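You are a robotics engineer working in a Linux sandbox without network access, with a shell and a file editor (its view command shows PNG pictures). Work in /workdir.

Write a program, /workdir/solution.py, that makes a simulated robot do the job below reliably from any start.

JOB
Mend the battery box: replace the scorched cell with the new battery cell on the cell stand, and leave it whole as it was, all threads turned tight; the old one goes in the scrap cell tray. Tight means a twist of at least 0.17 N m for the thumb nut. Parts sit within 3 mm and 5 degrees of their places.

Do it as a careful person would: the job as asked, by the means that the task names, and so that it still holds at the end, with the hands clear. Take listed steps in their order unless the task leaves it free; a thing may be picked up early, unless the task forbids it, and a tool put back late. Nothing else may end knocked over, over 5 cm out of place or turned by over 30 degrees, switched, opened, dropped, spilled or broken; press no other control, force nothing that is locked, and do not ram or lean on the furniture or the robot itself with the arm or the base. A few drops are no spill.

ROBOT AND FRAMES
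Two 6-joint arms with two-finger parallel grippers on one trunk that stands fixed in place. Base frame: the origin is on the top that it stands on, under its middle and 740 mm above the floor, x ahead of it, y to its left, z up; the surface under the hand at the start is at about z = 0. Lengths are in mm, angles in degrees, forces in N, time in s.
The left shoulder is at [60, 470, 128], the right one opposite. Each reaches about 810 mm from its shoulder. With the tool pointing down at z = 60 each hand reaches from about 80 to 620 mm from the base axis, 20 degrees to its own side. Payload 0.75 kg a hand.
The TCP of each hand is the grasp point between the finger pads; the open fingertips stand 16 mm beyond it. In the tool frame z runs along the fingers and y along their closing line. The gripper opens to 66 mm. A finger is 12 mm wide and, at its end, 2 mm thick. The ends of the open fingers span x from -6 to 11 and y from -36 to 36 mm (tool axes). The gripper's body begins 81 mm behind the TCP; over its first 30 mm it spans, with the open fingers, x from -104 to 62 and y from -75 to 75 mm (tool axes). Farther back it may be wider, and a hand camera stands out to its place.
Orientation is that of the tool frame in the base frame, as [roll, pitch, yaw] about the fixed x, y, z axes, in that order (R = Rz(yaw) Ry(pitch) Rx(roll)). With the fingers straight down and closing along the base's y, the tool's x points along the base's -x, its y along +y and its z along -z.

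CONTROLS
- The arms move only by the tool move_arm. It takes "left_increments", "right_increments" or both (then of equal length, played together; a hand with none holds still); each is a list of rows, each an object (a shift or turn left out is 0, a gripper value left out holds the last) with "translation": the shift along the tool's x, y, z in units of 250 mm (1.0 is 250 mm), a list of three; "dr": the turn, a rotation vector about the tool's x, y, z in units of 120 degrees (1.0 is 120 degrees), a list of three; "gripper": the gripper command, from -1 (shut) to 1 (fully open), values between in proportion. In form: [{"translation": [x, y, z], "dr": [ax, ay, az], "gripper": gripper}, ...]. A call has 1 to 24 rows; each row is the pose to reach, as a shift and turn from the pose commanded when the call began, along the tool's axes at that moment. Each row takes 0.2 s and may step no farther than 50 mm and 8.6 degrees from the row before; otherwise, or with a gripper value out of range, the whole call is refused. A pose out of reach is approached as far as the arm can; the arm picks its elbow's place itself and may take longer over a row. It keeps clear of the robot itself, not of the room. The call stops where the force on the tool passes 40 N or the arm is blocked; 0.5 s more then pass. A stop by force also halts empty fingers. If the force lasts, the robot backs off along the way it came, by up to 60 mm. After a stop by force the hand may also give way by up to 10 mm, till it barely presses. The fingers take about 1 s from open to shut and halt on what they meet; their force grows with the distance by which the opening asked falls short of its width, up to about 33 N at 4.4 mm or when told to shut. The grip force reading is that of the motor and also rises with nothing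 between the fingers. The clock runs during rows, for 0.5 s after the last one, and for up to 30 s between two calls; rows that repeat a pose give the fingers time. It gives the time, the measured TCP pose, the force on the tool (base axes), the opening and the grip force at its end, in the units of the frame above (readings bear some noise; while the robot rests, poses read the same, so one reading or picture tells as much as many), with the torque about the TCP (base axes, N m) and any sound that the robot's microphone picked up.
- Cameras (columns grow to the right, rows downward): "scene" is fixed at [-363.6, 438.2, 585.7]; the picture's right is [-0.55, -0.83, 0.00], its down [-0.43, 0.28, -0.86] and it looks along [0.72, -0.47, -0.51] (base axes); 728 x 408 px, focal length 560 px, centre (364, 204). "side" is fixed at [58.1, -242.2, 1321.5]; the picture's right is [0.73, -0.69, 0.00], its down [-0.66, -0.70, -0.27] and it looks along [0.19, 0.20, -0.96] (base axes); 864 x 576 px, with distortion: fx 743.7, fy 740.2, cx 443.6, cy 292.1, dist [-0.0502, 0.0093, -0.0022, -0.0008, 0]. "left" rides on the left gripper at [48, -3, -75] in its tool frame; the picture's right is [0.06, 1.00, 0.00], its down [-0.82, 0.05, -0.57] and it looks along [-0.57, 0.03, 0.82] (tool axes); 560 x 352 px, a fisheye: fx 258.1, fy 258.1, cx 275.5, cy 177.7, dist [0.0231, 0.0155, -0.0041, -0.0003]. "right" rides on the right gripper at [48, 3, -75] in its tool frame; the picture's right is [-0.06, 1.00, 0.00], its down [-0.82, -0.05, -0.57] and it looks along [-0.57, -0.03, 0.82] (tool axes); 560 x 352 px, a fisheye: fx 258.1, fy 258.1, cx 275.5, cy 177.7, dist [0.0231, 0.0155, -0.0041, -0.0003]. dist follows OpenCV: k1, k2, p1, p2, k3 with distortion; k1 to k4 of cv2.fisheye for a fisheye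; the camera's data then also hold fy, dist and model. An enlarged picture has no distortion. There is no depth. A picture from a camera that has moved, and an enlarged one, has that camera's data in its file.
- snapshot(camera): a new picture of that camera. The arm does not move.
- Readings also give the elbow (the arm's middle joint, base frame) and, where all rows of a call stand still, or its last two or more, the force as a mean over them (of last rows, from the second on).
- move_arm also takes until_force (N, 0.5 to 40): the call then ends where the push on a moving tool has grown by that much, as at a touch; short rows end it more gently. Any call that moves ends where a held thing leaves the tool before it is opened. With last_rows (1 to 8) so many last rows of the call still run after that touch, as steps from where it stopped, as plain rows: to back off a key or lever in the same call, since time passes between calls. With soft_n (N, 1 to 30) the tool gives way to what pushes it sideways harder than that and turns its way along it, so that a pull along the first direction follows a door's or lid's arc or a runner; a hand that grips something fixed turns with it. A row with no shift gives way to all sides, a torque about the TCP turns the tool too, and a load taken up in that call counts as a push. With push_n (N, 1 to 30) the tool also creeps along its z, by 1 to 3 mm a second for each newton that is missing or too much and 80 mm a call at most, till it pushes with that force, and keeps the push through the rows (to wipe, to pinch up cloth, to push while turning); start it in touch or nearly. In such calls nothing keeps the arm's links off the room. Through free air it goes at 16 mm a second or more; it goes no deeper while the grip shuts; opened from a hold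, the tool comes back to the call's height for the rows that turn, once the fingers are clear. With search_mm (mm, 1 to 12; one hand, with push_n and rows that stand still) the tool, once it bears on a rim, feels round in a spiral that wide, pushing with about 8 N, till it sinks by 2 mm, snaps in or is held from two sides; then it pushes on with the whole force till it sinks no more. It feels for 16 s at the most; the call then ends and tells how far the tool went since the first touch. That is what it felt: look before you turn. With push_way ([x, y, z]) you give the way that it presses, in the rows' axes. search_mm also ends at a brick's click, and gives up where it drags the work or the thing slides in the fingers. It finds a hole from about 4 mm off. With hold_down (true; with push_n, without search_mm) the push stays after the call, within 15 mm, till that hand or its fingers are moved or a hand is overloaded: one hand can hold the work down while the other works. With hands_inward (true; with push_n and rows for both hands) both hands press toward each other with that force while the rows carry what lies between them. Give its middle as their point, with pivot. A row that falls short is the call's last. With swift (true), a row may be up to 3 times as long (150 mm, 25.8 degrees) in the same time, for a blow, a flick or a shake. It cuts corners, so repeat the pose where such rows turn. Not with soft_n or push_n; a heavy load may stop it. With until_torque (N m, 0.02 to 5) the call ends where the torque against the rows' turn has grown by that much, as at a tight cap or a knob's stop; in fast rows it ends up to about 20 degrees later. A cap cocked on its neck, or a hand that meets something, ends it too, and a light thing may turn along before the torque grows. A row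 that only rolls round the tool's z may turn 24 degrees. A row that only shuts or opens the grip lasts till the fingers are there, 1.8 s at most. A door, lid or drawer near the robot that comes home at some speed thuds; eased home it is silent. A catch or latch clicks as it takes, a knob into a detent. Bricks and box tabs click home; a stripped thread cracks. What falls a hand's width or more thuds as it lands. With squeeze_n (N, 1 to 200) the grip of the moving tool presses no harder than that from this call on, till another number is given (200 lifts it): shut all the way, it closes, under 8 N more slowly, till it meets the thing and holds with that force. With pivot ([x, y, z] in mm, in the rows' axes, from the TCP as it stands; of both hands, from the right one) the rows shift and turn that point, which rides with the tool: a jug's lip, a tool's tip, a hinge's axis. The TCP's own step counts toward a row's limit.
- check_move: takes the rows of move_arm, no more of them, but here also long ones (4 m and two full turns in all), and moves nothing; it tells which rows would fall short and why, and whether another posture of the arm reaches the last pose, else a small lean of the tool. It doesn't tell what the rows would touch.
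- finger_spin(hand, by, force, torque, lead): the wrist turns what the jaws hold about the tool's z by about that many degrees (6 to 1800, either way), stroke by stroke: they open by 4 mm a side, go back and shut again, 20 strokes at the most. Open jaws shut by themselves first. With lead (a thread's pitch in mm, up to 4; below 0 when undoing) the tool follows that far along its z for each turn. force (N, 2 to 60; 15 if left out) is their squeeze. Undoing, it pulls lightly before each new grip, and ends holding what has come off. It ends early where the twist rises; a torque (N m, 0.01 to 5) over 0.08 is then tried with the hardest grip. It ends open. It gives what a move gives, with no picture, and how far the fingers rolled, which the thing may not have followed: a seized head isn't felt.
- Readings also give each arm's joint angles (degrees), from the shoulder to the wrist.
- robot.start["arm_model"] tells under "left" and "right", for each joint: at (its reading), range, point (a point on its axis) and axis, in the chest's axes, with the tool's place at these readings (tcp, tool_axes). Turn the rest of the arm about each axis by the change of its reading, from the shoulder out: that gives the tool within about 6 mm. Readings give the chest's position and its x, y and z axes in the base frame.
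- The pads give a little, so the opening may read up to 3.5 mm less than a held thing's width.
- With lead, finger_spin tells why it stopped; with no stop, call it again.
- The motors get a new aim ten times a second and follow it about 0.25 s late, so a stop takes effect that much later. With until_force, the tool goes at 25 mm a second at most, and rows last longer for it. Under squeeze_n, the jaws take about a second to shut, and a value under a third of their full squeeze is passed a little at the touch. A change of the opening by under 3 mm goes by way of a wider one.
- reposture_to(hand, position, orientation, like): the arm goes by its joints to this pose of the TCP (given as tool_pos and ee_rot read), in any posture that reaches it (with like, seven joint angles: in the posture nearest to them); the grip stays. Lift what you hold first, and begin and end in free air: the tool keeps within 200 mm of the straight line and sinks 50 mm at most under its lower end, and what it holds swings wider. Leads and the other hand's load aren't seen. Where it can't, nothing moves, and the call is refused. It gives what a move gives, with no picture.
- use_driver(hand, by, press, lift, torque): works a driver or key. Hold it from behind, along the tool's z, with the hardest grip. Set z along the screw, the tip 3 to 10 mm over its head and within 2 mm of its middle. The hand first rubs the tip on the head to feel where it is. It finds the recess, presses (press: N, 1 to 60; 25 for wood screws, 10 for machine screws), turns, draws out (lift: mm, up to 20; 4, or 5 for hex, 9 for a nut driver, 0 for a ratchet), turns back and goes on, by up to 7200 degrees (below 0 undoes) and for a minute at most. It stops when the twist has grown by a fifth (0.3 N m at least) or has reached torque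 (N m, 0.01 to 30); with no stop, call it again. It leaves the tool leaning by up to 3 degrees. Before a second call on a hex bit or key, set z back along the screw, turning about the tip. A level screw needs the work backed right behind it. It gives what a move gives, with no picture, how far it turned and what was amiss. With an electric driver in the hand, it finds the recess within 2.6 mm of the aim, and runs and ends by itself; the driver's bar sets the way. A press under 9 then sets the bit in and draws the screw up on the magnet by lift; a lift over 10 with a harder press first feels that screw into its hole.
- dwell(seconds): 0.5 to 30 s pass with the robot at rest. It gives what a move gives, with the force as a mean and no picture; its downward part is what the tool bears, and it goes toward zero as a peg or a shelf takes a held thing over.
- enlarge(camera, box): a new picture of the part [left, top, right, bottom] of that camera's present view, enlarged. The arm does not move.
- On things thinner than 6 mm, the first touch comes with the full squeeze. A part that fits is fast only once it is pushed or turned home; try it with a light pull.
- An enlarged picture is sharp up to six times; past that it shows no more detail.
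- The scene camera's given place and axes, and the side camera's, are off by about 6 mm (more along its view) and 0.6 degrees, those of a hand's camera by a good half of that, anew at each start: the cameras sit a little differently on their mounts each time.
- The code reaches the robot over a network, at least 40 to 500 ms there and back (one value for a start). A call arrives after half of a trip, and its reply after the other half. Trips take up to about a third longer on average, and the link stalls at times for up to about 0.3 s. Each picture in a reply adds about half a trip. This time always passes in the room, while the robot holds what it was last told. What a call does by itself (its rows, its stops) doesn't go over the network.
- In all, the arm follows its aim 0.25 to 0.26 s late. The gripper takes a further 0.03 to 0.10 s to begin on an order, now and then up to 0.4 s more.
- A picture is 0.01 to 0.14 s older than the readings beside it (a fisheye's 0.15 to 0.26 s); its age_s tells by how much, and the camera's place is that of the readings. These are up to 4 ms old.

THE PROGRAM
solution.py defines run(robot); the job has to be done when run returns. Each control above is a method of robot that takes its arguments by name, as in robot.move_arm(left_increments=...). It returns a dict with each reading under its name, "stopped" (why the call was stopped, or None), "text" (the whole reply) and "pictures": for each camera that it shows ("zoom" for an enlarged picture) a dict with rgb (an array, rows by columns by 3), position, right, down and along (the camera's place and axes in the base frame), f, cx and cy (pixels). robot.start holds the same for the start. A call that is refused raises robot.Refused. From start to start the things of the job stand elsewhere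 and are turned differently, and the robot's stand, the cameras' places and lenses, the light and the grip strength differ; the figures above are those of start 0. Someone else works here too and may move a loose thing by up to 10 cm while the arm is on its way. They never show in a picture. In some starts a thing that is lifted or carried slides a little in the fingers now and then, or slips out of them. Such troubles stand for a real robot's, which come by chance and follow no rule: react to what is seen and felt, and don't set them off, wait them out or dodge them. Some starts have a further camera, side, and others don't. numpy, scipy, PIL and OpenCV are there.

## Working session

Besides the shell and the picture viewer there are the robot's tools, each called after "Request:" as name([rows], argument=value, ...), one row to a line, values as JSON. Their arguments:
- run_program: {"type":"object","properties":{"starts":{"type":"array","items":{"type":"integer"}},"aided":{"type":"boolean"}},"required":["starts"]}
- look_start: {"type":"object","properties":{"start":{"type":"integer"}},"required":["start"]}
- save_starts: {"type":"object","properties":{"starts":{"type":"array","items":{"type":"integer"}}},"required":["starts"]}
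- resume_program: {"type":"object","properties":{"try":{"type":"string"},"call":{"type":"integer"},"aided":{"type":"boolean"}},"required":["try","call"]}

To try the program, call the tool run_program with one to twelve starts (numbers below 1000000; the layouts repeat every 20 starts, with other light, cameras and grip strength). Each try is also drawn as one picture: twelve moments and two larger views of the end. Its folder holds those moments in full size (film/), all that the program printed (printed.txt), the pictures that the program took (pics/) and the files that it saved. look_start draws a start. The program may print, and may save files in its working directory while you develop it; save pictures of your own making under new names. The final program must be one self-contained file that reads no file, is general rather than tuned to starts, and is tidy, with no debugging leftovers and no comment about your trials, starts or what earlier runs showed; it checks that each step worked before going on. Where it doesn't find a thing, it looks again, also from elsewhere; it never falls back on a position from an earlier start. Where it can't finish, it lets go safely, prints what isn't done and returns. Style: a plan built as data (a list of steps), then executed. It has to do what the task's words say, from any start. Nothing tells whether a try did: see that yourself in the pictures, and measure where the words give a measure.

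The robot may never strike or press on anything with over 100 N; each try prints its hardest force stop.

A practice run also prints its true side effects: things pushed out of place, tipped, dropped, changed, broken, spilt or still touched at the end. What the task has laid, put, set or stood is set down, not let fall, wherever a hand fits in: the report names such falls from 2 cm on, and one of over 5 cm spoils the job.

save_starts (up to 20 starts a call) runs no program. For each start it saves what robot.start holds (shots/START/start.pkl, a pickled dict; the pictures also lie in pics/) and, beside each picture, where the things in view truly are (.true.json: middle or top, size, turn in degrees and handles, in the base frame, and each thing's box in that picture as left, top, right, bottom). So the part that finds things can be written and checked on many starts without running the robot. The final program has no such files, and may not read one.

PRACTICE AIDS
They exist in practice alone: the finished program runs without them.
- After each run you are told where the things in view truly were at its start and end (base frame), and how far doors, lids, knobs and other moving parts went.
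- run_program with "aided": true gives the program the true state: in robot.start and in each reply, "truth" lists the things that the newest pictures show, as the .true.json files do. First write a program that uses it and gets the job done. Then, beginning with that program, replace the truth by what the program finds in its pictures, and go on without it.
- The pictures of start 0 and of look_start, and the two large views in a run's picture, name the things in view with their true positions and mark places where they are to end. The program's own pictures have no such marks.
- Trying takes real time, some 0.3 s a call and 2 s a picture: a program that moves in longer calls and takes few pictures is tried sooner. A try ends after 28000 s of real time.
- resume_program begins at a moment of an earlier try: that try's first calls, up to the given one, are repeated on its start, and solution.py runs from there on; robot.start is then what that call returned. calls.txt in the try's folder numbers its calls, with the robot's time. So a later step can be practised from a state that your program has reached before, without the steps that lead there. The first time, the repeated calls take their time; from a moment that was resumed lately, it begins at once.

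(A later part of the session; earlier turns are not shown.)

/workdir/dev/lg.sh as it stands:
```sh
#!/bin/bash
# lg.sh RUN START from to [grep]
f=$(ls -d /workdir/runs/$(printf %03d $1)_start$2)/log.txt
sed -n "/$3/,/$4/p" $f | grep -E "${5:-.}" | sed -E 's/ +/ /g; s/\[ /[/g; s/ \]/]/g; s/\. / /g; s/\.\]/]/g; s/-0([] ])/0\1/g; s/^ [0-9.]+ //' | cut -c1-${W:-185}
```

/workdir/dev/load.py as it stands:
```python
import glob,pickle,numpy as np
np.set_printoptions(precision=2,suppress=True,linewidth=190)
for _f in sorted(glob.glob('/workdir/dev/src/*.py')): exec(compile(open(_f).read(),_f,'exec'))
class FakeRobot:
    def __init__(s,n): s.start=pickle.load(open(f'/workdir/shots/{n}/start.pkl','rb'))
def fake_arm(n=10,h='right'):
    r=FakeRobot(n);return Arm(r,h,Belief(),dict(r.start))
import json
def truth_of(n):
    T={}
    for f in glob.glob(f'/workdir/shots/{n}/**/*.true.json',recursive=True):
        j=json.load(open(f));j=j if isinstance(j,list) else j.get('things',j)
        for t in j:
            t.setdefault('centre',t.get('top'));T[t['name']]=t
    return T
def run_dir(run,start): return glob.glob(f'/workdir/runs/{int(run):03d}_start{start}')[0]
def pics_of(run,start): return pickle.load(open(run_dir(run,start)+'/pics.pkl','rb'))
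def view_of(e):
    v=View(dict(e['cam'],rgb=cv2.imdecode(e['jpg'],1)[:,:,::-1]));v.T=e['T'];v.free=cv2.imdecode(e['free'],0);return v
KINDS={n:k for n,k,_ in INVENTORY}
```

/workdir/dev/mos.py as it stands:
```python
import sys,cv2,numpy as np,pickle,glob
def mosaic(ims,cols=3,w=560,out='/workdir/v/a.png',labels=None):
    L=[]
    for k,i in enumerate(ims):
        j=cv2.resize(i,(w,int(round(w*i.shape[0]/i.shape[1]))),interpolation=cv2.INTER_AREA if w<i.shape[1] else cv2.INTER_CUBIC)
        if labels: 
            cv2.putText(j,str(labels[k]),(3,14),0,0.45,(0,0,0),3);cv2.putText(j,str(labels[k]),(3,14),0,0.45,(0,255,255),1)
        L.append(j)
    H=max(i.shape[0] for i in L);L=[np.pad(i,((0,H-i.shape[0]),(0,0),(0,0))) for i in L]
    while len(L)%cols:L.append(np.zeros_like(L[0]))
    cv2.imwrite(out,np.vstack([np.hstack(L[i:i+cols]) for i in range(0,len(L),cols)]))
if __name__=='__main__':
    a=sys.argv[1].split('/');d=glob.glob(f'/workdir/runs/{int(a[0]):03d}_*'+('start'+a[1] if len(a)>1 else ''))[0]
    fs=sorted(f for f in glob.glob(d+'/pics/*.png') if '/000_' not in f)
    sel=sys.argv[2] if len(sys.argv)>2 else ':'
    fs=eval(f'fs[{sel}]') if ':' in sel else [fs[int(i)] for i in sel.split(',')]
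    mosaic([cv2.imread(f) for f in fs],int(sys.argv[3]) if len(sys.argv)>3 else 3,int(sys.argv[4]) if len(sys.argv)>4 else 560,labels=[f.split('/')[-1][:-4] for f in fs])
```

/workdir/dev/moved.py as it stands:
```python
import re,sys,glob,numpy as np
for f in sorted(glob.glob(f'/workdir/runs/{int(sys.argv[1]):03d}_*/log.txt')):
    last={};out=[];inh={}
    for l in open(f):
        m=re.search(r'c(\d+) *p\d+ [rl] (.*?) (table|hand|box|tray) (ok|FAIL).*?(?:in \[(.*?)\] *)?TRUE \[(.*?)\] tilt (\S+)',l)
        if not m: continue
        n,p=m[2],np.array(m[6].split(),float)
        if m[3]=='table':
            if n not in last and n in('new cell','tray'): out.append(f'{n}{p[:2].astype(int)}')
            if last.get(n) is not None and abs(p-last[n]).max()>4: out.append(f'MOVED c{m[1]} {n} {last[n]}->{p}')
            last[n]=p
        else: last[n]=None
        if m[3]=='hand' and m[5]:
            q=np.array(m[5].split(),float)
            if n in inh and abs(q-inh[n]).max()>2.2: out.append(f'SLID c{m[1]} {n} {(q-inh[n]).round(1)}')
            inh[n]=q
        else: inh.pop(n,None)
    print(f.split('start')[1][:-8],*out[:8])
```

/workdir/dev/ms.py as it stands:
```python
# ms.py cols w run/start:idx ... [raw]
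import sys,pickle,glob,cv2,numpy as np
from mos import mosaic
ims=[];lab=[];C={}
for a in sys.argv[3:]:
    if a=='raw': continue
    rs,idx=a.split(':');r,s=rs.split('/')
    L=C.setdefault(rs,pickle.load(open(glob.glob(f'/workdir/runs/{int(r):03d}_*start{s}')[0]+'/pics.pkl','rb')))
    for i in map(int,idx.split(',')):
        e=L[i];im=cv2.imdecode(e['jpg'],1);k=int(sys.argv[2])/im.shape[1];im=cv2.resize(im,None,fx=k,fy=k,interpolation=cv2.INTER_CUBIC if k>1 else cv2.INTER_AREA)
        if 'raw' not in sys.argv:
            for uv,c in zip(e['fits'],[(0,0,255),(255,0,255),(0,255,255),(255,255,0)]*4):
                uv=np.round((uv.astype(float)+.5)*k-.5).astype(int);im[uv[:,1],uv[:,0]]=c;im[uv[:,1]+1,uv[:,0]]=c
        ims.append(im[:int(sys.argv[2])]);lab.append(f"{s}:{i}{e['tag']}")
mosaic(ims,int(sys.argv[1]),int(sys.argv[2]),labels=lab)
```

```bash
cd /workdir/dev && cp -r src src_022 && python3 moved.py 22; W=230 ./lg.sh 22 102 "== put back the contact bar" "== set down" | grep -v "^c[0-9]* mv.* T$" | head -90
```

```text
102 tray[290 340] new cell[ 178 -207] MOVED c692 board [401. 220.   5.]->[428. 306.   5.]
105 tray[190 240] new cell[115 -69] MOVED c585 bar [ -93. -186.    4.]->[-102.  -94.    4.]
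106 tray[190 240] new cell[ 219 -232]
110 tray[190 290] new cell[ 155 -224] MOVED c694 hood [ 257. -359.   39.]->[ 317. -313.   39.]
111 tray[190 240] new cell[  78 -137] SLID c229 right nut [0.9 0.  2.3]
113 tray[190 240] new cell[  88 -163]
115 tray[290 290] new cell[133 -38] SLID c259 hood [ 0.9 -0.1  4.3] SLID c701 hood [ 0.3 -0.2  3.6]
117 tray[190 240] new cell[  55 -125]
12 tray[290 240] new cell[ 339 -268]
14 tray[140 290] new cell[289 -27]
7 tray[140 240] new cell[  53 -131]
8 tray[ 90 290] new cell[ 233 -103]
1070.6 c607 == put back the contact bar cpu 34
1070.6 c607 > straddle left bar
1073.0 c608 mv l [302.6 40.7 142.3] h-89 err [0 -0.9 0.9] F-3.7 o47.9 
1078.6 c609 mv l [400.7 430 54] h-90 err [-4 -3.3 -3.8] F3.2 o44.1 top 142 
1080.0 c611 p104 l bar table ok 0.98 n514 [0.5 -0.6 0.1 0.1 -0.1 0.1] at [400.9 409.4 0] tilt 0.0 TRUE [414 399 4] tilt 0 yaw -91.0 d [-6.3 0.5 0]
1083.2 c612 mv l [400.9 405.9 44] h-90 err [1.7 -1.4 0.6] F-0.1 o44.1 
1085.0 c613 mv l [400.9 405.9 33.4] h-90 err [0.2 -0.3 0.2] F3.5 o44.1 
1086.4 c614 mv l [400.9 405.9 27.4] h-90 err [0.4 0.6 0.1] F4.6 o44.1 
1087.8 c615 mv l [400.9 405.9 22.9] h-90 err [0.4 0.3 -0.1] F3.9 o44.1 
1094.8 c622 p105 l bar table ok 0.99 n521 [0.2 0.5 -0.3 0 0 0.1] at [401 410.1 0] tilt 0.1 TRUE [414 399 4] tilt 0 yaw -91.0 d [-6.3 1.2 0]
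1094.8 c622 > take_hold left bar
1099.0 c624 mv l [401 406 40.1] h-90 err [0.5 -0.5 0.7] F-6.2 o22.8 
1100.4 c626 p106 l bar hand ok 0.98 n476 [0.2 0.2 -0.1 0 -0.7 0.2] at [401.9 409.7 21] tilt 0.6 in [4.3 0.2 20.2] TRUE [415 399 25] tilt 0 yaw -91.0 d [-6.4 0.8 0]
1100.4 c626 > insert left bar
1100.4 c626 > sight_rods left bar
1100.4 c627 !! move_arm stopped in row 16 (left hand): the held thing left the tool; the commanded pose is now the measured one []
1105.1 c627 mv l [260.2 49.5 151] h-89 err [80 90.7 -12] F0.4 o0.0 top 151 
1105.1 c627 TROUBLE the bar has slipped out of the fingers
1105.1 c627 > recover bar
1105.1 c627 > find bar
1108.0 c628 mv l [309.2 180.8 190] h-49 err [-1.2 2.9 4.4] F1.9 o66.1 top 190 
1109.4 c630 > find_in bar
1109.4 c630 search p107 [(0.73, [272.0, 173.0], 60, 0), (0.45, [312.0, 153.0], 60, 0), (0.27, [236.0, 193.0], 60, 0)]
1112.0 c631 mv l [250.2 203.5 151] h-54 err [-0.2 -1.2 0.8] F1.2 o66.1 top 180 
1113.4 c633 p108 l bar table ok 0.81 n551 [0.1 2.6 0 0.1 0 0.5] at [270.6 173.5 0] tilt 0.0 TRUE [279 166 4] tilt 0 yaw -30.0 d [-1.6 -2.4 0]
1113.4 c633 > straddle left bar
1116.8 c634 mv l [253.2 183.4 54] h-30 err [-1 0.3 -1.3] F3.0 o44.1 top 120 
1118.2 c636 p109 l bar table ok 0.98 n499 [0 0.3 0 0.2 0 0] at [271 173 0] tilt 0.1 TRUE [279 166 4] tilt 0 yaw -30.0 d [-1.3 -2.9 0]
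1121.8 c637 mv l [274.1 171.3 44] h-30 err [1.6 0.7 -0.6] F0.3 o44.1 
1123.5 c638 mv l [274.1 171.3 33.4] h-30 err [0.3 0 0.2] F3.1 o44.1 
1125.0 c639 mv l [274.1 171.3 27.4] h-30 err [-0.3 0 -0.2] F3.5 o44.1 
1126.3 c640 mv l [274.1 171.3 22.9] h-30 err [-0.4 0.8 -0.4] F2.8 o44.1 
1131.1 c645 p110 l bar table ok 0.99 n522 [0.2 0.8 0 0.1 0 0.1] at [270.7 173.3 0] tilt 0.1 TRUE [279 166 4] tilt 0 yaw -30.0 d [-1.5 -2.6 0]
1131.1 c645 > take_hold left bar
1135.3 c647 mv l [274 171.8 40.1] h-29 err [0 0.4 0.2] F-5.2 o22.8 
1136.7 c649 p111 l bar hand ok 0.98 n476 [0.1 0.7 0.4 0 -0.1 0.2] at [270.7 174.1 20.7] tilt 0.2 in [4.2 0.1 20] TRUE [279 166 25] tilt 0 yaw -30.0 d [-1.6 -1.8 -0.3]
1136.7 c649 > insert left bar
1136.7 c649 > sight_rods left bar
1139.0 c650 mv l [274.2 172 52.9] h-29 err [-0.7 0.5 -0.3] F-4.8 o22.8 
1142.5 c651 mv l [259.9 49.6 149.8] h-89 err [-0.5 0.4 -2.8] F-3.0 o22.8 top 150 
1143.9 c653 p112 l bar hand ok 0.92 n476 [0.2 0.1 -0.3 -0.4 -0.7 0] at [259.7 54.3 127] tilt 1.2 in [4.3 0.2 20.1] TRUE [266 45 132] tilt 1 yaw -90.0 d [0.4 -0.6 -1]
1146.0 c655 p113 l nest fixed ok 0.98 n56 [0.1 -0.4 0.3 -0.1 0 0] at [303.2 19.9 0] tilt 0.0 
1146.0 c655 p113 l carrier box ok 0.68/0.72 n63 [0.2 0 0 0.1 -0.1 0] at [302.9 19.7 0] tilt 0.4 TRUE [310 10 60] tilt 0 yaw -90.0 d [-0.6 -0.4 -0.5]
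1149.5 c656 mv l [302.5 14.9 150.1] h-89 err [0.4 0.1 0.4] F-3.8 o22.8 
1150.6 c657 mv l [302.5 14.9 152.1] h-89 err [0.9 -0.3 -1.5] F-0.9 o22.8 
1151.9 c658 mv l [302.5 14.9 146.1] h-89 err [-0.8 -1 0.7] F2.0 o22.8 
1153.3 c660 p114 l nest fixed ok 0.99 n114 [-0.1 -0.3 0.8 -0.1 0 -0.1] at [303.2 19.9 0] tilt 0.0 
1153.3 c660 p114 l bar hand ok 0.96 n478 [0.1 0.1 -0.5 -0.4 -0.7 0] at [302 18.7 125.8] tilt 0.8 in [4.4 0.3 20.5] TRUE [308 8 132] tilt 1 yaw -90.0 d [0.7 0.8 -2.2]
1155.4 c661 mv l [302.7 14.6 140.4] h-89 err [0.5 0.3 1.7] F3.3 o22.8 
1156.7 c662 mv l [302.7 14.6 136.9] h-89 err [0.1 -0.2 -0.2] F3.3 o22.8 
1157.8 c663 mv l [302.7 14.6 133.9] h-89 err [-0.2 -0.4 -0.1] F1.2 o22.8 
1157.8 c663 > press left
1159.1 c664 mv l [302.7 14.6 129.9] h-89 err [-0.2 -0.5 -0.2] F2.1 o22.8 T
1160.4 c665 mv l [302.7 14.6 124.9] h-89 err [0.1 -0.3 -1.9] F1.8 o22.8 T
1161.7 c666 mv l [302.7 14.6 119.9] h-89 err [0.2 -0.4 0.3] F2.3 o22.8 T
1163.0 c667 mv l [302.7 14.6 114.9] h-89 err [0.5 -0.3 3] F8.1 o22.8 T
1164.3 c669 p115 l nest fixed ok 0.99 n166 [0.2 0.6 0 0.1 0 0] at [303.2 19.9 0] tilt 0.0 
1164.3 c669 p115 l bar hand ok 0.96 n457 [0 -0.1 0.3 -0.3 -0.2 0.1] at [303 18.4 97.7] tilt 0.8 in [4.3 0.3 20.3] TRUE [309 8 103] tilt 1 yaw -90.0 d [0.7 0.5 -1.3]
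1166.6 c670 mv l [302.8 14.6 126.9] h-89 err [-0.3 1 -1.4] F-4.0 o22.8 
1167.7 c671 mv l [302.8 14.6 123.4] h-89 err [1.5 -0.5 1] F-2.9 o22.8 
1169.0 c672 mv l [302.8 14.6 120.4] h-89 err [0 0 -1] F2.2 o22.8 
1169.0 c672 > press left
1170.3 c673 mv l [302.8 14.6 116.4] h-89 err [0.9 0.1 -1.3] F0.4 o22.8 T
1171.6 c674 mv l [302.8 14.6 111.4] h-89 err [0.6 0 -1.3] F0.5 o22.8 T
1172.9 c675 mv l [302.8 14.6 106.4] h-89 err [0.3 0.1 -0.6] F1.2 o22.8 T
1174.2 c676 mv l [302.8 14.6 101.4] h-89 err [0.8 -0.4 2] F4.3 o22.8 T
1175.5 c677 mv l [302.8 14.6 98.2] h-89 err [0.7 0 1.5] F0.7 o22.8 T
1176.8 c678 mv l [302.8 14.6 95.2] h-89 err [1 -0.5 4.3] F5.5 o22.8 T
1178.2 c680 p116 l nest fixed ok 1.00 n164 [0.3 0.2 0.2 0 0 0] at [303.2 19.9 0] tilt 0.0 
1178.2 c680 p116 l bar hand ok 0.78/0.81 n457 [-0.1 -0.3 -1.2 -1.2 0.4 0.1] at [303.3 18.5 78.1] tilt 1.3 in [4.3 0.3 21] TRUE [310 9 84] tilt 1 yaw -90.0 d [0 -0.3 -1.9]
1178.2 c680 > let_go left
1184.0 c683 mv l [304.1 13.7 126.6] h-89 err [0.2 -0.2 0.7] F-3.6 o43.8 
1184.0 c683 > sits bar
1185.5 c684 mv l [304.3 13.5 142.8] h-89 err [0.1 0.4 -1.6] F-4.0 o43.8 
1187.2 c685 mv l [302.1 39.3 142.5] h-89 err [0.3 0.3 0.3] F2.1 o43.8 top 143 
1188.3 c686 mv l [302.1 39.3 134] h-89 err [-0.2 0.8 2] F3.2 o43.8 
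1189.7 c688 p117 l nest fixed ok 0.97 n324 [0.3 -0.2 0.4 0 -0.1 0] at [303.2 19.9 0] tilt 0.0 
1189.7 c688 p117 l bar box ok 0.76/0.93 n484 [0.6 -0.3 -0.9 -0.1 0 0.1] at [303.1 19.6 79.9] tilt 0.3 TRUE [310 9 84] tilt 0 yaw -90.0 d [-0.2 0.7 -0.1]
1189.7 c688 == put back the board cpu 39
1189.7 c688 > straddle left board
1191.9 c689 mv l [301.9 40.4 142.4] h-89 err [-0.2 0.5 -1.1] F-4.5 o43.8 
1195.5 c690 mv l [391 249.9 56] h-90 err [-2.2 -2.6 1.5] F3.2 o41.6 top 142 
1196.8 c692 p118 l board table FAIL 0.11/0.30 n671 [21.6 -4.5 -0.9 -0.3 0.1 -2.5] at [391 229.9 0] tilt 0.0 TRUE [428 306 5] tilt 0 yaw -93.0 d [-30.2 -86 0]
1196.8 c692 TROUBLE the board is not seen where it should be
1196.8 c692 > recover board
1196.8 c692 > find board
1199.1 c693 mv l [388.6 247.5 61.6] h-90 err [-0.2 -0.7 0.1] F-4.0 o41.6 
1202.4 c694 mv l [352.6 257.8 190] h-36 err [0.1 2.4 0.3] F-3.6 o65.5 top 190 
1203.8 c696 > find_in board
1203.8 c696 search p119 [(0.69, [523.0, 250.0], 30, 0), (0.68, [331.0, 322.0], -7, 0), (0.65, [515.0, 94.0], -82, 0)]
```

View /workdir/runs/022_start102/film.png

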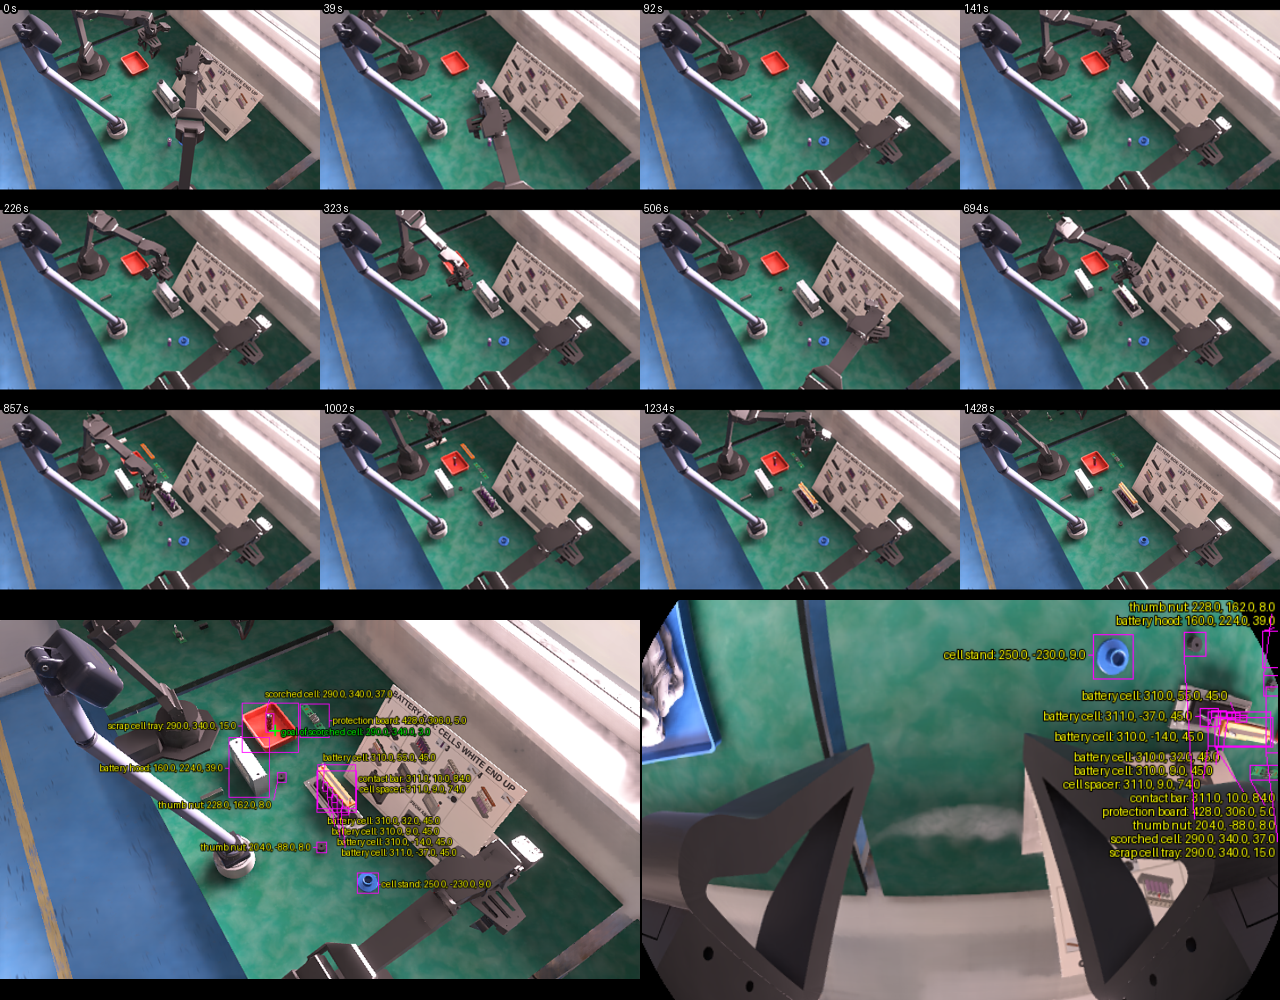

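```bash
cd /workdir/dev && W=200 ./lg.sh 22 102 "search p119" "== set down" | head -90; python3 ms.py 2 800 22/102:119,107
```

```text
1203.8 c696 search p119 [(0.69, [523.0, 250.0], 30, 0), (0.68, [331.0, 322.0], -7, 0), (0.65, [515.0, 94.0], -82, 0)]
1207.0 c697 mv l [488.5 266.3 153] h-25 err [0.1 -0.5 -3] F-1.5 o65.5 top 184 
1208.4 c699 p120 l board table FAIL 0.06/0.05 n659 [0.2 -0.1 0.2 0 0 0.4] at [523 249.9 0] tilt 0.0 TRUE [428 306 5] tilt 0 yaw -93.0 d [101.8 -66 0]
1211.9 c700 mv l [408.5 182 214] h-40 err [-2.2 0 1.5] F-3.9 o65.5 top 214 
1213.4 c701 mv l [408.5 182 203] h-40 err [1.3 1 -1] F2.9 o65.5 
1214.8 c703 p121 l board table FAIL 0.20/0.20 n706 [3.1 -5.4 0.2 0.1 0 -0.6] at [515 93.9 0] tilt 0.0 TRUE [428 306 5] tilt 0 yaw -93.0 d [93.8 -222 0]
1217.4 c704 mv l [409.7 183.1 214.2] h-39 err [0.6 0 -0.8] F-4.4 o65.5 
1220.6 c705 mv l [249.6 100 153] h-63 err [0.2 0.1 -0.5] F-0.4 o65.5 top 214 
1222.0 c707 p122 l board table FAIL 0.14/0.39 n437 [13.5 -3.9 0.5 -0.1 -0.3 23.5] at [267 65.9 0] tilt 0.0 TRUE [428 306 5] tilt 0 yaw -93.0 d [-154.2 -250 0]
1226.7 c708 mv l [378.9 328.4 240] h-60 err [-0.6 1.5 1] F-2.4 o65.5 top 240 
1228.1 c710 > find_in board
1228.1 c710 search p123 [(0.67, [283.0, 270.0], -82, 0), (0.62, [323.0, 314.0], 0, 0), (0.58, [503.0, 94.0], -90, 0)]
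1231.2 c711 mv l [397.7 183.4 214] h-40 err [1 -1.3 -2.8] F-4.2 o65.5 top 235 
1232.8 c712 mv l [397.7 183.4 203] h-40 err [0.3 0.2 -0.4] F3.0 o65.5 
1234.1 c714 p124 l board table FAIL 0.22/0.23 n760 [-6.1 9.8 0.2 -0.1 0 6.8] at [503 93.9 0] tilt 0.0 TRUE [428 306 5] tilt 0 yaw -93.0 d [81.8 -222 0]
1237.0 c715 mv l [397.9 183.7 214.7] h-41 err [0.8 0 -0.9] F-5.0 o65.5 
1238.7 c716 mv l [351.4 189.8 203] h-44 err [-0.7 -0.1 0.7] F2.1 o65.5 top 214 
1240.1 c718 p125 l board table FAIL 0.22/0.22 n677 [11.3 -4.9 0 0.1 -0.1 -0.6] at [451 93.9 0] tilt 0.0 TRUE [428 306 5] tilt 0 yaw -93.0 d [29.8 -222 0]
1243.7 c719 mv l [293.7 210.9 240] h-12 err [-0.5 0.6 2.2] F3.1 o65.5 top 240 
1245.0 c721 > find_in board
1245.0 c721 search p126 [(0.65, [315.0, 106.0], 75, 0), (0.62, [287.0, 282.0], -82, 0), (0.62, [503.0, 186.0], 30, 0)]
1248.6 c722 mv l [293.1 137.3 153] h-55 err [1.8 -0.7 -2.7] F-1.9 o65.5 top 220 
1250.0 c724 p127 l board table FAIL 0.16/0.17 n403 [-21.2 -26 0.8 -0.2 0.1 3.5] at [315 105.9 0] tilt 0.0 TRUE [428 306 5] tilt 0 yaw -93.0 d [-106.2 -210 0]
1254.2 c725 mv l [454 217.4 163] h-33 err [-0.2 -0.1 -2.2] F-2.6 o65.5 top 163 
1255.5 c727 p128 l board table FAIL 0.04/0.05 n647 [-0.8 -0.6 0 0 0 0.8] at [503 185.9 0] tilt 0.0 TRUE [428 306 5] tilt 0 yaw -93.0 d [81.8 -130 0]
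1258.7 c728 mv l [397.7 183.4 214] h-40 err [-0.3 1.6 -0.4] F-3.7 o65.5 top 214 
1260.2 c729 mv l [397.7 183.4 203] h-40 err [-0.2 0.1 0] F3.0 o65.5 
1261.6 c731 p129 l board table FAIL 0.20/0.20 n698 [4.8 -9.4 -0.5 -0.2 -0.2 -0.7] at [503 93.9 0] tilt 0.0 TRUE [428 306 5] tilt 0 yaw -93.0 d [81.8 -222 0]
1264.4 c732 mv l [397.3 183.6 214] h-40 err [-0.8 0 -1.6] F-4.8 o65.5 
1268.1 c733 mv l [269.2 451.7 312] h-5 err [-4.7 1.6 1] F2.1 o65.5 top 312 
1276.1 c735 mv r [-11.8 -272.7 312] h110 err [2.5 2.2 -0.8] F-5.6 o66.1 top 312 
1277.5 c737 > find_in board
1277.5 c737 search p130 [(0.75, [-8.0, 232.0], -82, 0), (0.62, [44.0, 392.0], 82, 0), (0.58, [24.0, 16.0], -15, 0)]
1286.0 c739 mv r [269.2 -451.7 312] h5 err [3.2 0.8 -5.2] F-4.9 o66.1 top 312 
1293.5 c741 mv l [2.5 268.8 153] h-106 err [3.2 1.6 -5.6] F2.6 o65.5 top 301 
1295.0 c743 p131 l board table FAIL 0.13/0.19 n576 [22.8 -9.8 0 -0.1 0.1 -8] at [-8 232 0] tilt 0.0 TRUE [428 306 5] tilt 0 yaw -93.0 d [-429.2 -83.9 0]
1297.9 c744 mv l [23.8 293.7 153] h-102 err [-0.2 2.2 3.2] F1.8 o65.5 top 153 
1299.3 c746 p132 l board table FAIL 0.23/0.24 n568 [-9.3 -0.4 0 0 -0.2 8.5] at [44 392 0] tilt 0.0 TRUE [428 306 5] tilt 0 yaw -93.0 d [-377.2 76.1 0]
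1303.3 c747 mv l [33.3 133.9 193] h-95 err [2.4 -1.7 -1.7] F-2.7 o65.5 top 193 
1304.7 c749 p133 l board table FAIL 0.11/0.22 n708 [13 -16.6 1.4 -0.3 0.2 17.4] at [24 16 0] tilt 0.0 TRUE [428 306 5] tilt 0 yaw -93.0 d [-397.2 -299.9 0]
1311.4 c750 mv r [114.4 -267.2 312] h75 err [-0.6 2.2 -0.5] F-2.3 o66.1 top 312 
1312.8 c752 > find_in board
1312.8 c752 search p134 [(0.71, [528.0, 340.0], -38, 0), (0.71, [544.0, 376.0], -30, 0), (0.67, [356.0, 188.0], -30, 0)]
1318.8 c753 mv r [269.2 -451.7 312] h5 err [1.7 -0.8 -3.6] F-3.1 o66.1 top 312 
1325.7 c755 mv l [491.1 350.2 153] h-16 err [-2.6 -0.9 -8.9] F-1.4 o65.5 top 214 
1327.1 c757 p135 l board table FAIL 0.04/0.04 n595 [1.4 1.3 0.2 0 0 0] at [528 340 0] tilt 0.0 TRUE [428 306 5] tilt 0 yaw -93.0 d [106.8 24.1 0]
1330.2 c758 mv l [506.5 383.3 153] h-11 err [-1 -1 -1.5] F-2.9 o65.5 top 153 
1331.6 c760 p136 l board table FAIL 0.06/0.05 n595 [4.8 -3 0.3 0 -0.1 1.1] at [544 376 0] tilt 0.0 TRUE [428 306 5] tilt 0 yaw -93.0 d [122.8 60.1 0]
1336.2 c761 mv l [328.3 214.4 153] h-44 err [0.4 1.2 0.4] F0.2 o65.5 top 153 
1337.6 c763 p137 l board table FAIL 0.09/0.14 n556 [21.7 16.8 0.3 0 0 3] at [356 188 0] tilt 0.0 TRUE [428 306 5] tilt 0 yaw -93.0 d [-65.2 -127.9 0]
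1341.3 c764 mv r [220.9 -335 312] h40 err [-2.4 -2.5 5.6] F2.1 o66.1 top 312 
1342.7 c766 > find_in board
1342.7 c766 search p138 [(0.62, [424.0, -276.0], 7, 0), (0.58, [20.0, 24.0], 7, 0), (0.58, [-60.0, 16.0], 23, 0)]
1346.8 c767 mv l [269.2 451.7 312] h-5 err [-2.3 0.7 -0.3] F-4.1 o65.5 top 312 
1349.7 c768 mv r [302 -341 203] h28 err [-2 1.1 -8] F3.7 o66.1 top 289 
1351.1 c770 p139 r board table FAIL 0.30/0.35 n607 [7.5 17 -0.9 -0.1 0.8 -0.7] at [424 -276 0] tilt 0.0 TRUE [428 306 5] tilt 0 yaw -93.0 d [2.8 -591.9 0]
1354.1 c771 mv r [299.9 -340.2 217.6] h29 err [-1.6 -1.6 0.3] F-4.3 o66.1 
1356.4 c772 mv r [269.2 -451.7 312] h5 err [-2.5 -1.3 0.2] F-5.2 o66.1 top 312 
1360.9 c773 mv l [30.6 141.8 193] h-95 err [3 2.4 -6.7] F2.9 o65.5 top 304 
1362.3 c775 p140 l board table FAIL 0.22/0.23 n727 [10.3 -14.1 0.8 -0.1 0.3 -4.5] at [20 24 0] tilt 0.0 TRUE [428 306 5] tilt 0 yaw -93.0 d [-401.2 -291.9 0]
1365.7 c776 mv l [-9.3 207.7 233] h-105 err [-1.1 0.9 2.1] F1.5 o65.5 top 233 
1367.1 c778 p141 l board table FAIL 0.09/0.16 n795 [-11.7 -9.4 0.9 -0.2 0.2 -16] at [-60 16 0] tilt 0.0 TRUE [428 306 5] tilt 0 yaw -93.0 d [-481.2 -299.9 0]
1369.8 c779 mv r [269.2 -451.7 312] h5 err [1.5 1.6 -2.8] F-5.4 o66.1 
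1371.2 c781 > find_in board
1371.2 c781 search p142 [(0.62, [140.0, 88.0], -30, 0), (0.62, [272.0, -32.0], 0, 0), (0.62, [332.0, -32.0], 0, 0)]
1374.6 c782 mv l [132.2 125.4 153] h-78 err [-1.3 0 -3.1] F-1.6 o65.5 top 223 
1376.0 c784 p143 l board table FAIL 0.02/0.07 n586 [9.5 8.1 0 0 0 5.7] at [140 88 0] tilt 0.0 TRUE [428 306 5] tilt 0 yaw -93.0 d [-281.2 -227.9 0]
1381.7 c785 mv l [269.2 451.7 312] h-5 err [-0.7 3 -2.5] F-4.2 o65.5 top 312 
1386.4 c786 mv r [255.3 -66.4 153] h64 err [2.6 -1.4 -5.8] F-2.4 o66.1 top 300 
1387.8 c788 p144 r board table ok 0.46/0.59 n389 [6.5 19.3 0.2 0.1 -0.2 1.1] at [278.3 -13 0] tilt 0.2 TRUE [428 306 5] tilt 0 yaw -93.0 d [-142.9 -328.9 0]
1387.8 c788 > straddle right board
1391.7 c789 mv r [278.6 -33 142.3] h91 err [0.3 0.4 -0.3] F-1.9 o42.0 top 142 
1391.7 c790 !! move_arm stopped in row 7 (right hand): the force on the tool passed its limit at 51 N (the readings are from after the stop); the commanded pose is now the measured one []
1393.8 c790 mv r [278.6 -33 56] h91 err [2 3.1 46.4] F-3.0 o43.8 
1393.8 c790 TROUBLE stopped in row 7 (right hand): the force on the tool passed its limit at 51 N (the readings are from after the stop); the commanded pose is now the measured one
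1393.8 c790 > straddle right board
1395.8 c791 mv r [280.6 -29.9 143.6] h91 err [0.6 0.4 -3.4] F-4.8 o40.6 
1397.3 c792 mv r [278.6 -33 142.5] h91 err [0.5 0 0.7] F-3.2 o41.6 
1397.3 c793 !! move_arm stopped in row 7 (right hand): the force on the tool passed its limit at 48 N (the readings are from after the stop); the commanded pose is now the measured one []
1399.4 c793 mv r [278.6 -33 56] h91 err [0.7 2.4 46.5] F1.8 o42.7 
1399.4 c793 TROUBLE stopped in row 7 (right hand): the force on the tool passed its limit at 48 N (the readings are from after the stop); the commanded pose is now the measured one
1399.4 c793 > straddle right board
1401.4 c794 mv r [279.3 -30.6 143.3] h90 err [0.1 0.3 -3.6] F-4.7 o39.9 
1402.9 c795 mv r [278.6 -33 142.5] h91 err [-0.1 0.2 0.8] F-2.1 o41.6 
1402.9 c796 !! move_arm stopped in row 7 (right hand): the force on the tool passed its limit at 50 N (the readings are from after the stop); the commanded pose is now the measured one []
1405.0 c796 mv r [278.6 -33 56] h91 err [2.9 2.7 46.4] F2.6 o41.6 
1405.0 c796 TROUBLE stopped in row 7 (right hand): the force on the tool passed its limit at 50 N (the readings are from after the stop); the commanded pose is now the measured one
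1405.0 c796 > straddle right board
1407.0 c797 mv r [281.5 -30.3 143.5] h90 err [-1 -0.9 -3.5] F-4.9 o40.2 
1408.5 c798 mv r [278.6 -33 142.5] h91 err [-0.2 0.6 0.7] F-2.7 o41.6 
```

View /workdir/v/a.png

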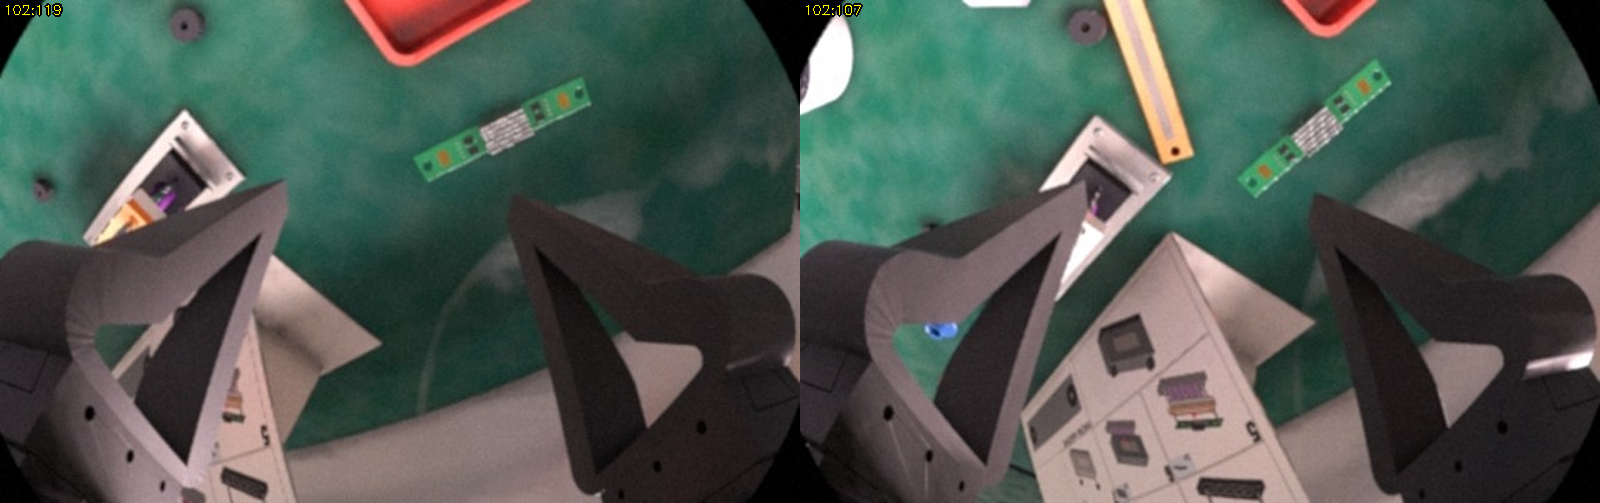

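```bash
cd /workdir/dev && for s in 111 115; do W=170 ./lg.sh 22 $s "== take off the left" "== take the hands" " hand (ok|FAIL)" | awk '{print}' | grep -E "hood|right nut" | sed -E 's/ at \[[^]]*\]//; s/yaw.*//' ; echo; done | head -40; cat t24.py; cat rel.py; python3 rel.py 22/117 2>&1 | tail -3
```

```text
c224 p49 r right nut hand ok 0.88 n154 [0.1 0.3 0.3 0.2 -0.8 0] tilt 1.0 in [0.2 -0.1 21.5] TRUE [210 -156 141] tilt 1 
c229 p50 r right nut hand ok 0.95 n160 [-0.1 -0.4 -3.4 -1.6 0.3 0] tilt 1.4 in [1.1 -0.1 23.8] TRUE [213 -261 31] tilt 1 
c264 p54 r hood hand ok 0.99 n133 [0.1 -0.1 0 0 0 0] tilt 0.5 in [3.2 -0.1 76.9] TRUE [210 -92 164] tilt 1 
c267 p55 r hood hand ok 0.99 n134 [0 0 -0.1 0 0 0] tilt 1.5 in [3.2 -0.1 77] TRUE [-33 -267 67] tilt 1 
c732 p123 r hood hand ok 1.00 n129 [0.5 0 0.1 0.1 -0.1 0.1] tilt 0.1 in [5.6 -0.5 76.9] TRUE [-36 -271 60] tilt 0 
c735 p124 r hood hand ok 0.97 n130 [0.1 0.1 -0.1 -0.1 0 0] tilt 0.9 in [5.5 -0.5 76.9] TRUE [140 -126 164] tilt 1 
1007.1 c742 p126 r hood hand ok 1.00 n130 [0 -0.1 0.1 0 0 0] tilt 0.2 in [5.6 -0.6 76.9] TRUE [209 -88 90] tilt 0 
1015.1 c751 p127 r hood hand ok 0.98 n122 [-0.1 -0.3 0.1 -0.3 0 0] tilt 0.1 in [5.9 -0.5 76.9] TRUE [210 -88 63] tilt 0 
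1047.6 c777 p131 r right nut hand ok 0.94 n147 [-0.1 -0.5 0.5 -0.1 0.4 0] tilt 0.7 in [4 0.1 18.9] TRUE [212 -262 28] tilt 1 
1056.7 c781 p132 r right nut hand ok 0.89 n148 [0 -0.1 0.1 0 -0.1 0] tilt 0.6 in [4.1 0.1 18.9] TRUE [209 -134 134] tilt 1 
1062.7 c788 p134 r right nut hand ok 0.89 n143 [0 0 0 0 -0.1 0] tilt 0.2 in [4.1 0.1 18.9] TRUE [210 -155 133] tilt 0 
1068.7 c795 p135 r right nut hand ok 0.92 n142 [0 -0.1 0.1 0 0 0] tilt 0.0 in [4.1 0.1 18.8] TRUE [210 -155 114] tilt 0 

c219 p51 r right nut hand ok 0.90 n156 [0.1 -0.7 -0.3 0 -0.2 0] tilt 0.2 in [0.3 -0.1 22.5] TRUE [310 -107 141] tilt 0 
c222 p52 r right nut hand ok 0.94 n156 [0 -0.2 0.2 -0.2 0 0] tilt 0.5 in [0.4 -0.2 22.4] TRUE [243 -192 43] tilt 1 
c256 p56 r hood hand ok 0.99 n172 [0.2 0.2 -0.1 0.1 0.1 0] tilt 0.2 in [2 -0.2 75.6] TRUE [309 -42 163] tilt 0 
c259 p57 r hood hand ok 0.99 n177 [0.1 -0.3 -5.3 -0.2 -0.1 -0.1] tilt 1.0 in [2.9 -0.3 79.9] TRUE [161 -243 67] tilt 1 
1146.6 c698 p122 r hood hand ok 1.00 n173 [-0.1 0.3 -0.3 0.1 0.1 -0.3] tilt 0.5 in [3.9 0.1 76.7] TRUE [161 -244 59] tilt 0 
1151.6 c701 p123 r hood hand ok 0.99 n177 [0.2 0.3 -4.4 0.3 -0.2 0] tilt 0.3 in [4.2 -0.1 80.3] TRUE [238 -75 162] tilt 1 
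1162.0 c708 p125 r hood hand ok 0.99 n176 [0.1 0.4 -0.6 -0.1 -0.1 0] tilt 0.3 in [4 -0.2 80.7] TRUE [309 -40 93] tilt 0 
1174.5 c718 p126 r hood hand ok 0.97 n165 [0 -0.5 -0.1 -0.4 0 0] tilt 0.3 in [4.5 -0.2 80.8] TRUE [309 -39 63] tilt 0 
1207.5 c742 p130 r right nut hand ok 0.91 n149 [0 0.2 -0.2 0 0 0] tilt 0.5 in [3.3 0 19.1] TRUE [240 -195 29] tilt 1 
1212.4 c745 p131 r right nut hand ok 0.90 n154 [0 0 -3.5 0.1 0 0] tilt 0.0 in [3.8 0 21.3] TRUE [309 -84 132] tilt 0 
1220.6 c752 p133 r right nut hand ok 0.87 n149 [0 0.7 -1.5 0 0 0] tilt 0.6 in [3.4 0 22.1] TRUE [308 -104 133] tilt 1 
1229.8 c760 p134 r right nut hand ok 0.95 n149 [0 0.3 -0.6 -0.1 0.2 0] tilt 0.2 in [3.3 0 22.5] TRUE [310 -105 114] tilt 0 

from load import *
from mos import mosaic
from t22 import draw,relief_of
import time
REAL={5:(18,5),8:(18,8),7:(17,7),2:(18,2),10:(18,10),18:(17,18)}
def fake_bench(n):
    b=Bench(FakeRobot(n));T=truth_of(n);bx=T['battery hood']['centre'];box=flat(bx[0],bx[1],0)
    class V:
        T=np.eye(4)
        def probe(s,c,X): return np.ones(len(X),bool),np.ones(len(X),bool)
    r=Relief.carved([V()],[]);P=lattice(*(c+10*np.arange(k) for c,k in zip(Relief.CORNER,Relief.SIZE)),[0])
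    l=T['battery box leaflet'];L=apply(inv(flat(*l['centre'][:2],l['yaw']+90)),P)
    H=np.where((abs(L[:,0])<100)&(abs(L[:,1])<213),np.minimum(280,60+(L[:,0]+100)*7),0)
    H[(P[:,0]<bx[0]-410)|(P[:,0]>bx[0]+430)]=280
    H[norm(P[:,:2]-(bx[0]-60,bx[1]-240))<32]=40;H[(abs(P[:,0]-bx[0]+275)<35)&(abs(P[:,1]-bx[1]-200)<15)]=20
    H[(P[:,0]<-50)&(P[:,0]>-130)&(abs(P[:,1])>410)]=280
    r.heights=np.maximum(r.heights,H.reshape(Relief.SIZE));b.relief=r;m=r.footprint(apply(box,BOX.bulk(100)))&(P[:,0]>60).reshape(Relief.SIZE);r.heights[m]=np.minimum(r.heights[m],100)
    if n in REAL: b.relief=relief_of(*REAL[n])[0]
    b.things['box'].T=box;b.note(b.nest,'fixed',box)
    for t in b.things.values():
        if t.seat is not None: b.note(t,'box',box@t.seat)
    b.note(b.things['tray'],'table',flat(*T['scrap cell tray']['centre'][:2],T['scrap cell tray']['yaw']+90));b.note(b.things['new cell'],'table',flat(*T['battery cell']['centre'][:2],0))
    for a in b.arms: a.q=a.solve(a.home)
    return b
if __name__=='__main__':
  ims=[]
  for n in range(20):
    b=fake_bench(n);out=[];t0=time.time()
    for nm in('left nut','right nut','hood','board','bar','spacer'):
        t=b.things[nm];a=min([a for a in b.arms if can_pick(b,a,t)],key=lambda a:a.polar(t.T)[0])
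        try: S=free_spot(b,a,t,[a]);b.note(t,'table',S);out.append('%s(%d,%d,%d)'%(a.name[0],*S[:2,3],yaw_of(S)))
        except Trouble: out.append('NONE')
    try: out.append(free_spot(b,b.arms[0],b.things['scorched cell'],b.arms)[:2,3])
    except Trouble: out.append('NONE')
    c=b.things['new cell'];out.append([None if (T:=best_turn(b,a,c,c.T)) is None else round(b.standing(10,[c]).clearance(apply(grip_pose(a,c.kind,T),hand_bulk(38)))) for a in b.arms])
    print(n,*out);ims.append(draw(b.standing(0).heights)[60:,100:])
  mosaic(ims,5,330,labels=list(range(20)))
# rel.py RUN [starts] [state]  -> height maps
import sys,pickle,glob,cv2,numpy as np
from mos import mosaic
ims=[];lab=[]
for d in sorted(glob.glob(f'/workdir/runs/{int(sys.argv[1]):03d}_*')):
    n=d.split('start')[-1]
    if len(sys.argv)>2 and sys.argv[2]!='all' and n not in sys.argv[2].split(','): continue
    S=pickle.load(open(d+'/states.pkl','rb'));k=[k for k in S if (sys.argv[3] if len(sys.argv)>3 else 'end') in k] or ['end'];H=S[k[0]]['standing']
    im=cv2.applyColorMap(np.uint8(np.clip(H/280*255,0,255)),cv2.COLORMAP_TURBO);im[H==0]=255
    im[::10]//=4;im[::10]*=3;im[:,5::10]//=4;im[:,5::10]*=3
    ims.append(cv2.resize(im[90:10:-1,135:14:-1],None,fx=5,fy=5,interpolation=0));lab.append(n)
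mosaic(ims,3,600,labels=lab)
    for d in sorted(glob.glob(f'/workdir/runs/{int(sys.argv[1]):03d}_*')):
                                               ~~~^^^^^^^^^^^^^
ValueError: invalid literal for int() with base 10: '22/117'
```

```bash
cd /workdir/dev && python3 rel.py 22 117,105,7,102,111,8 "tell"
```

```text
(no output)
```

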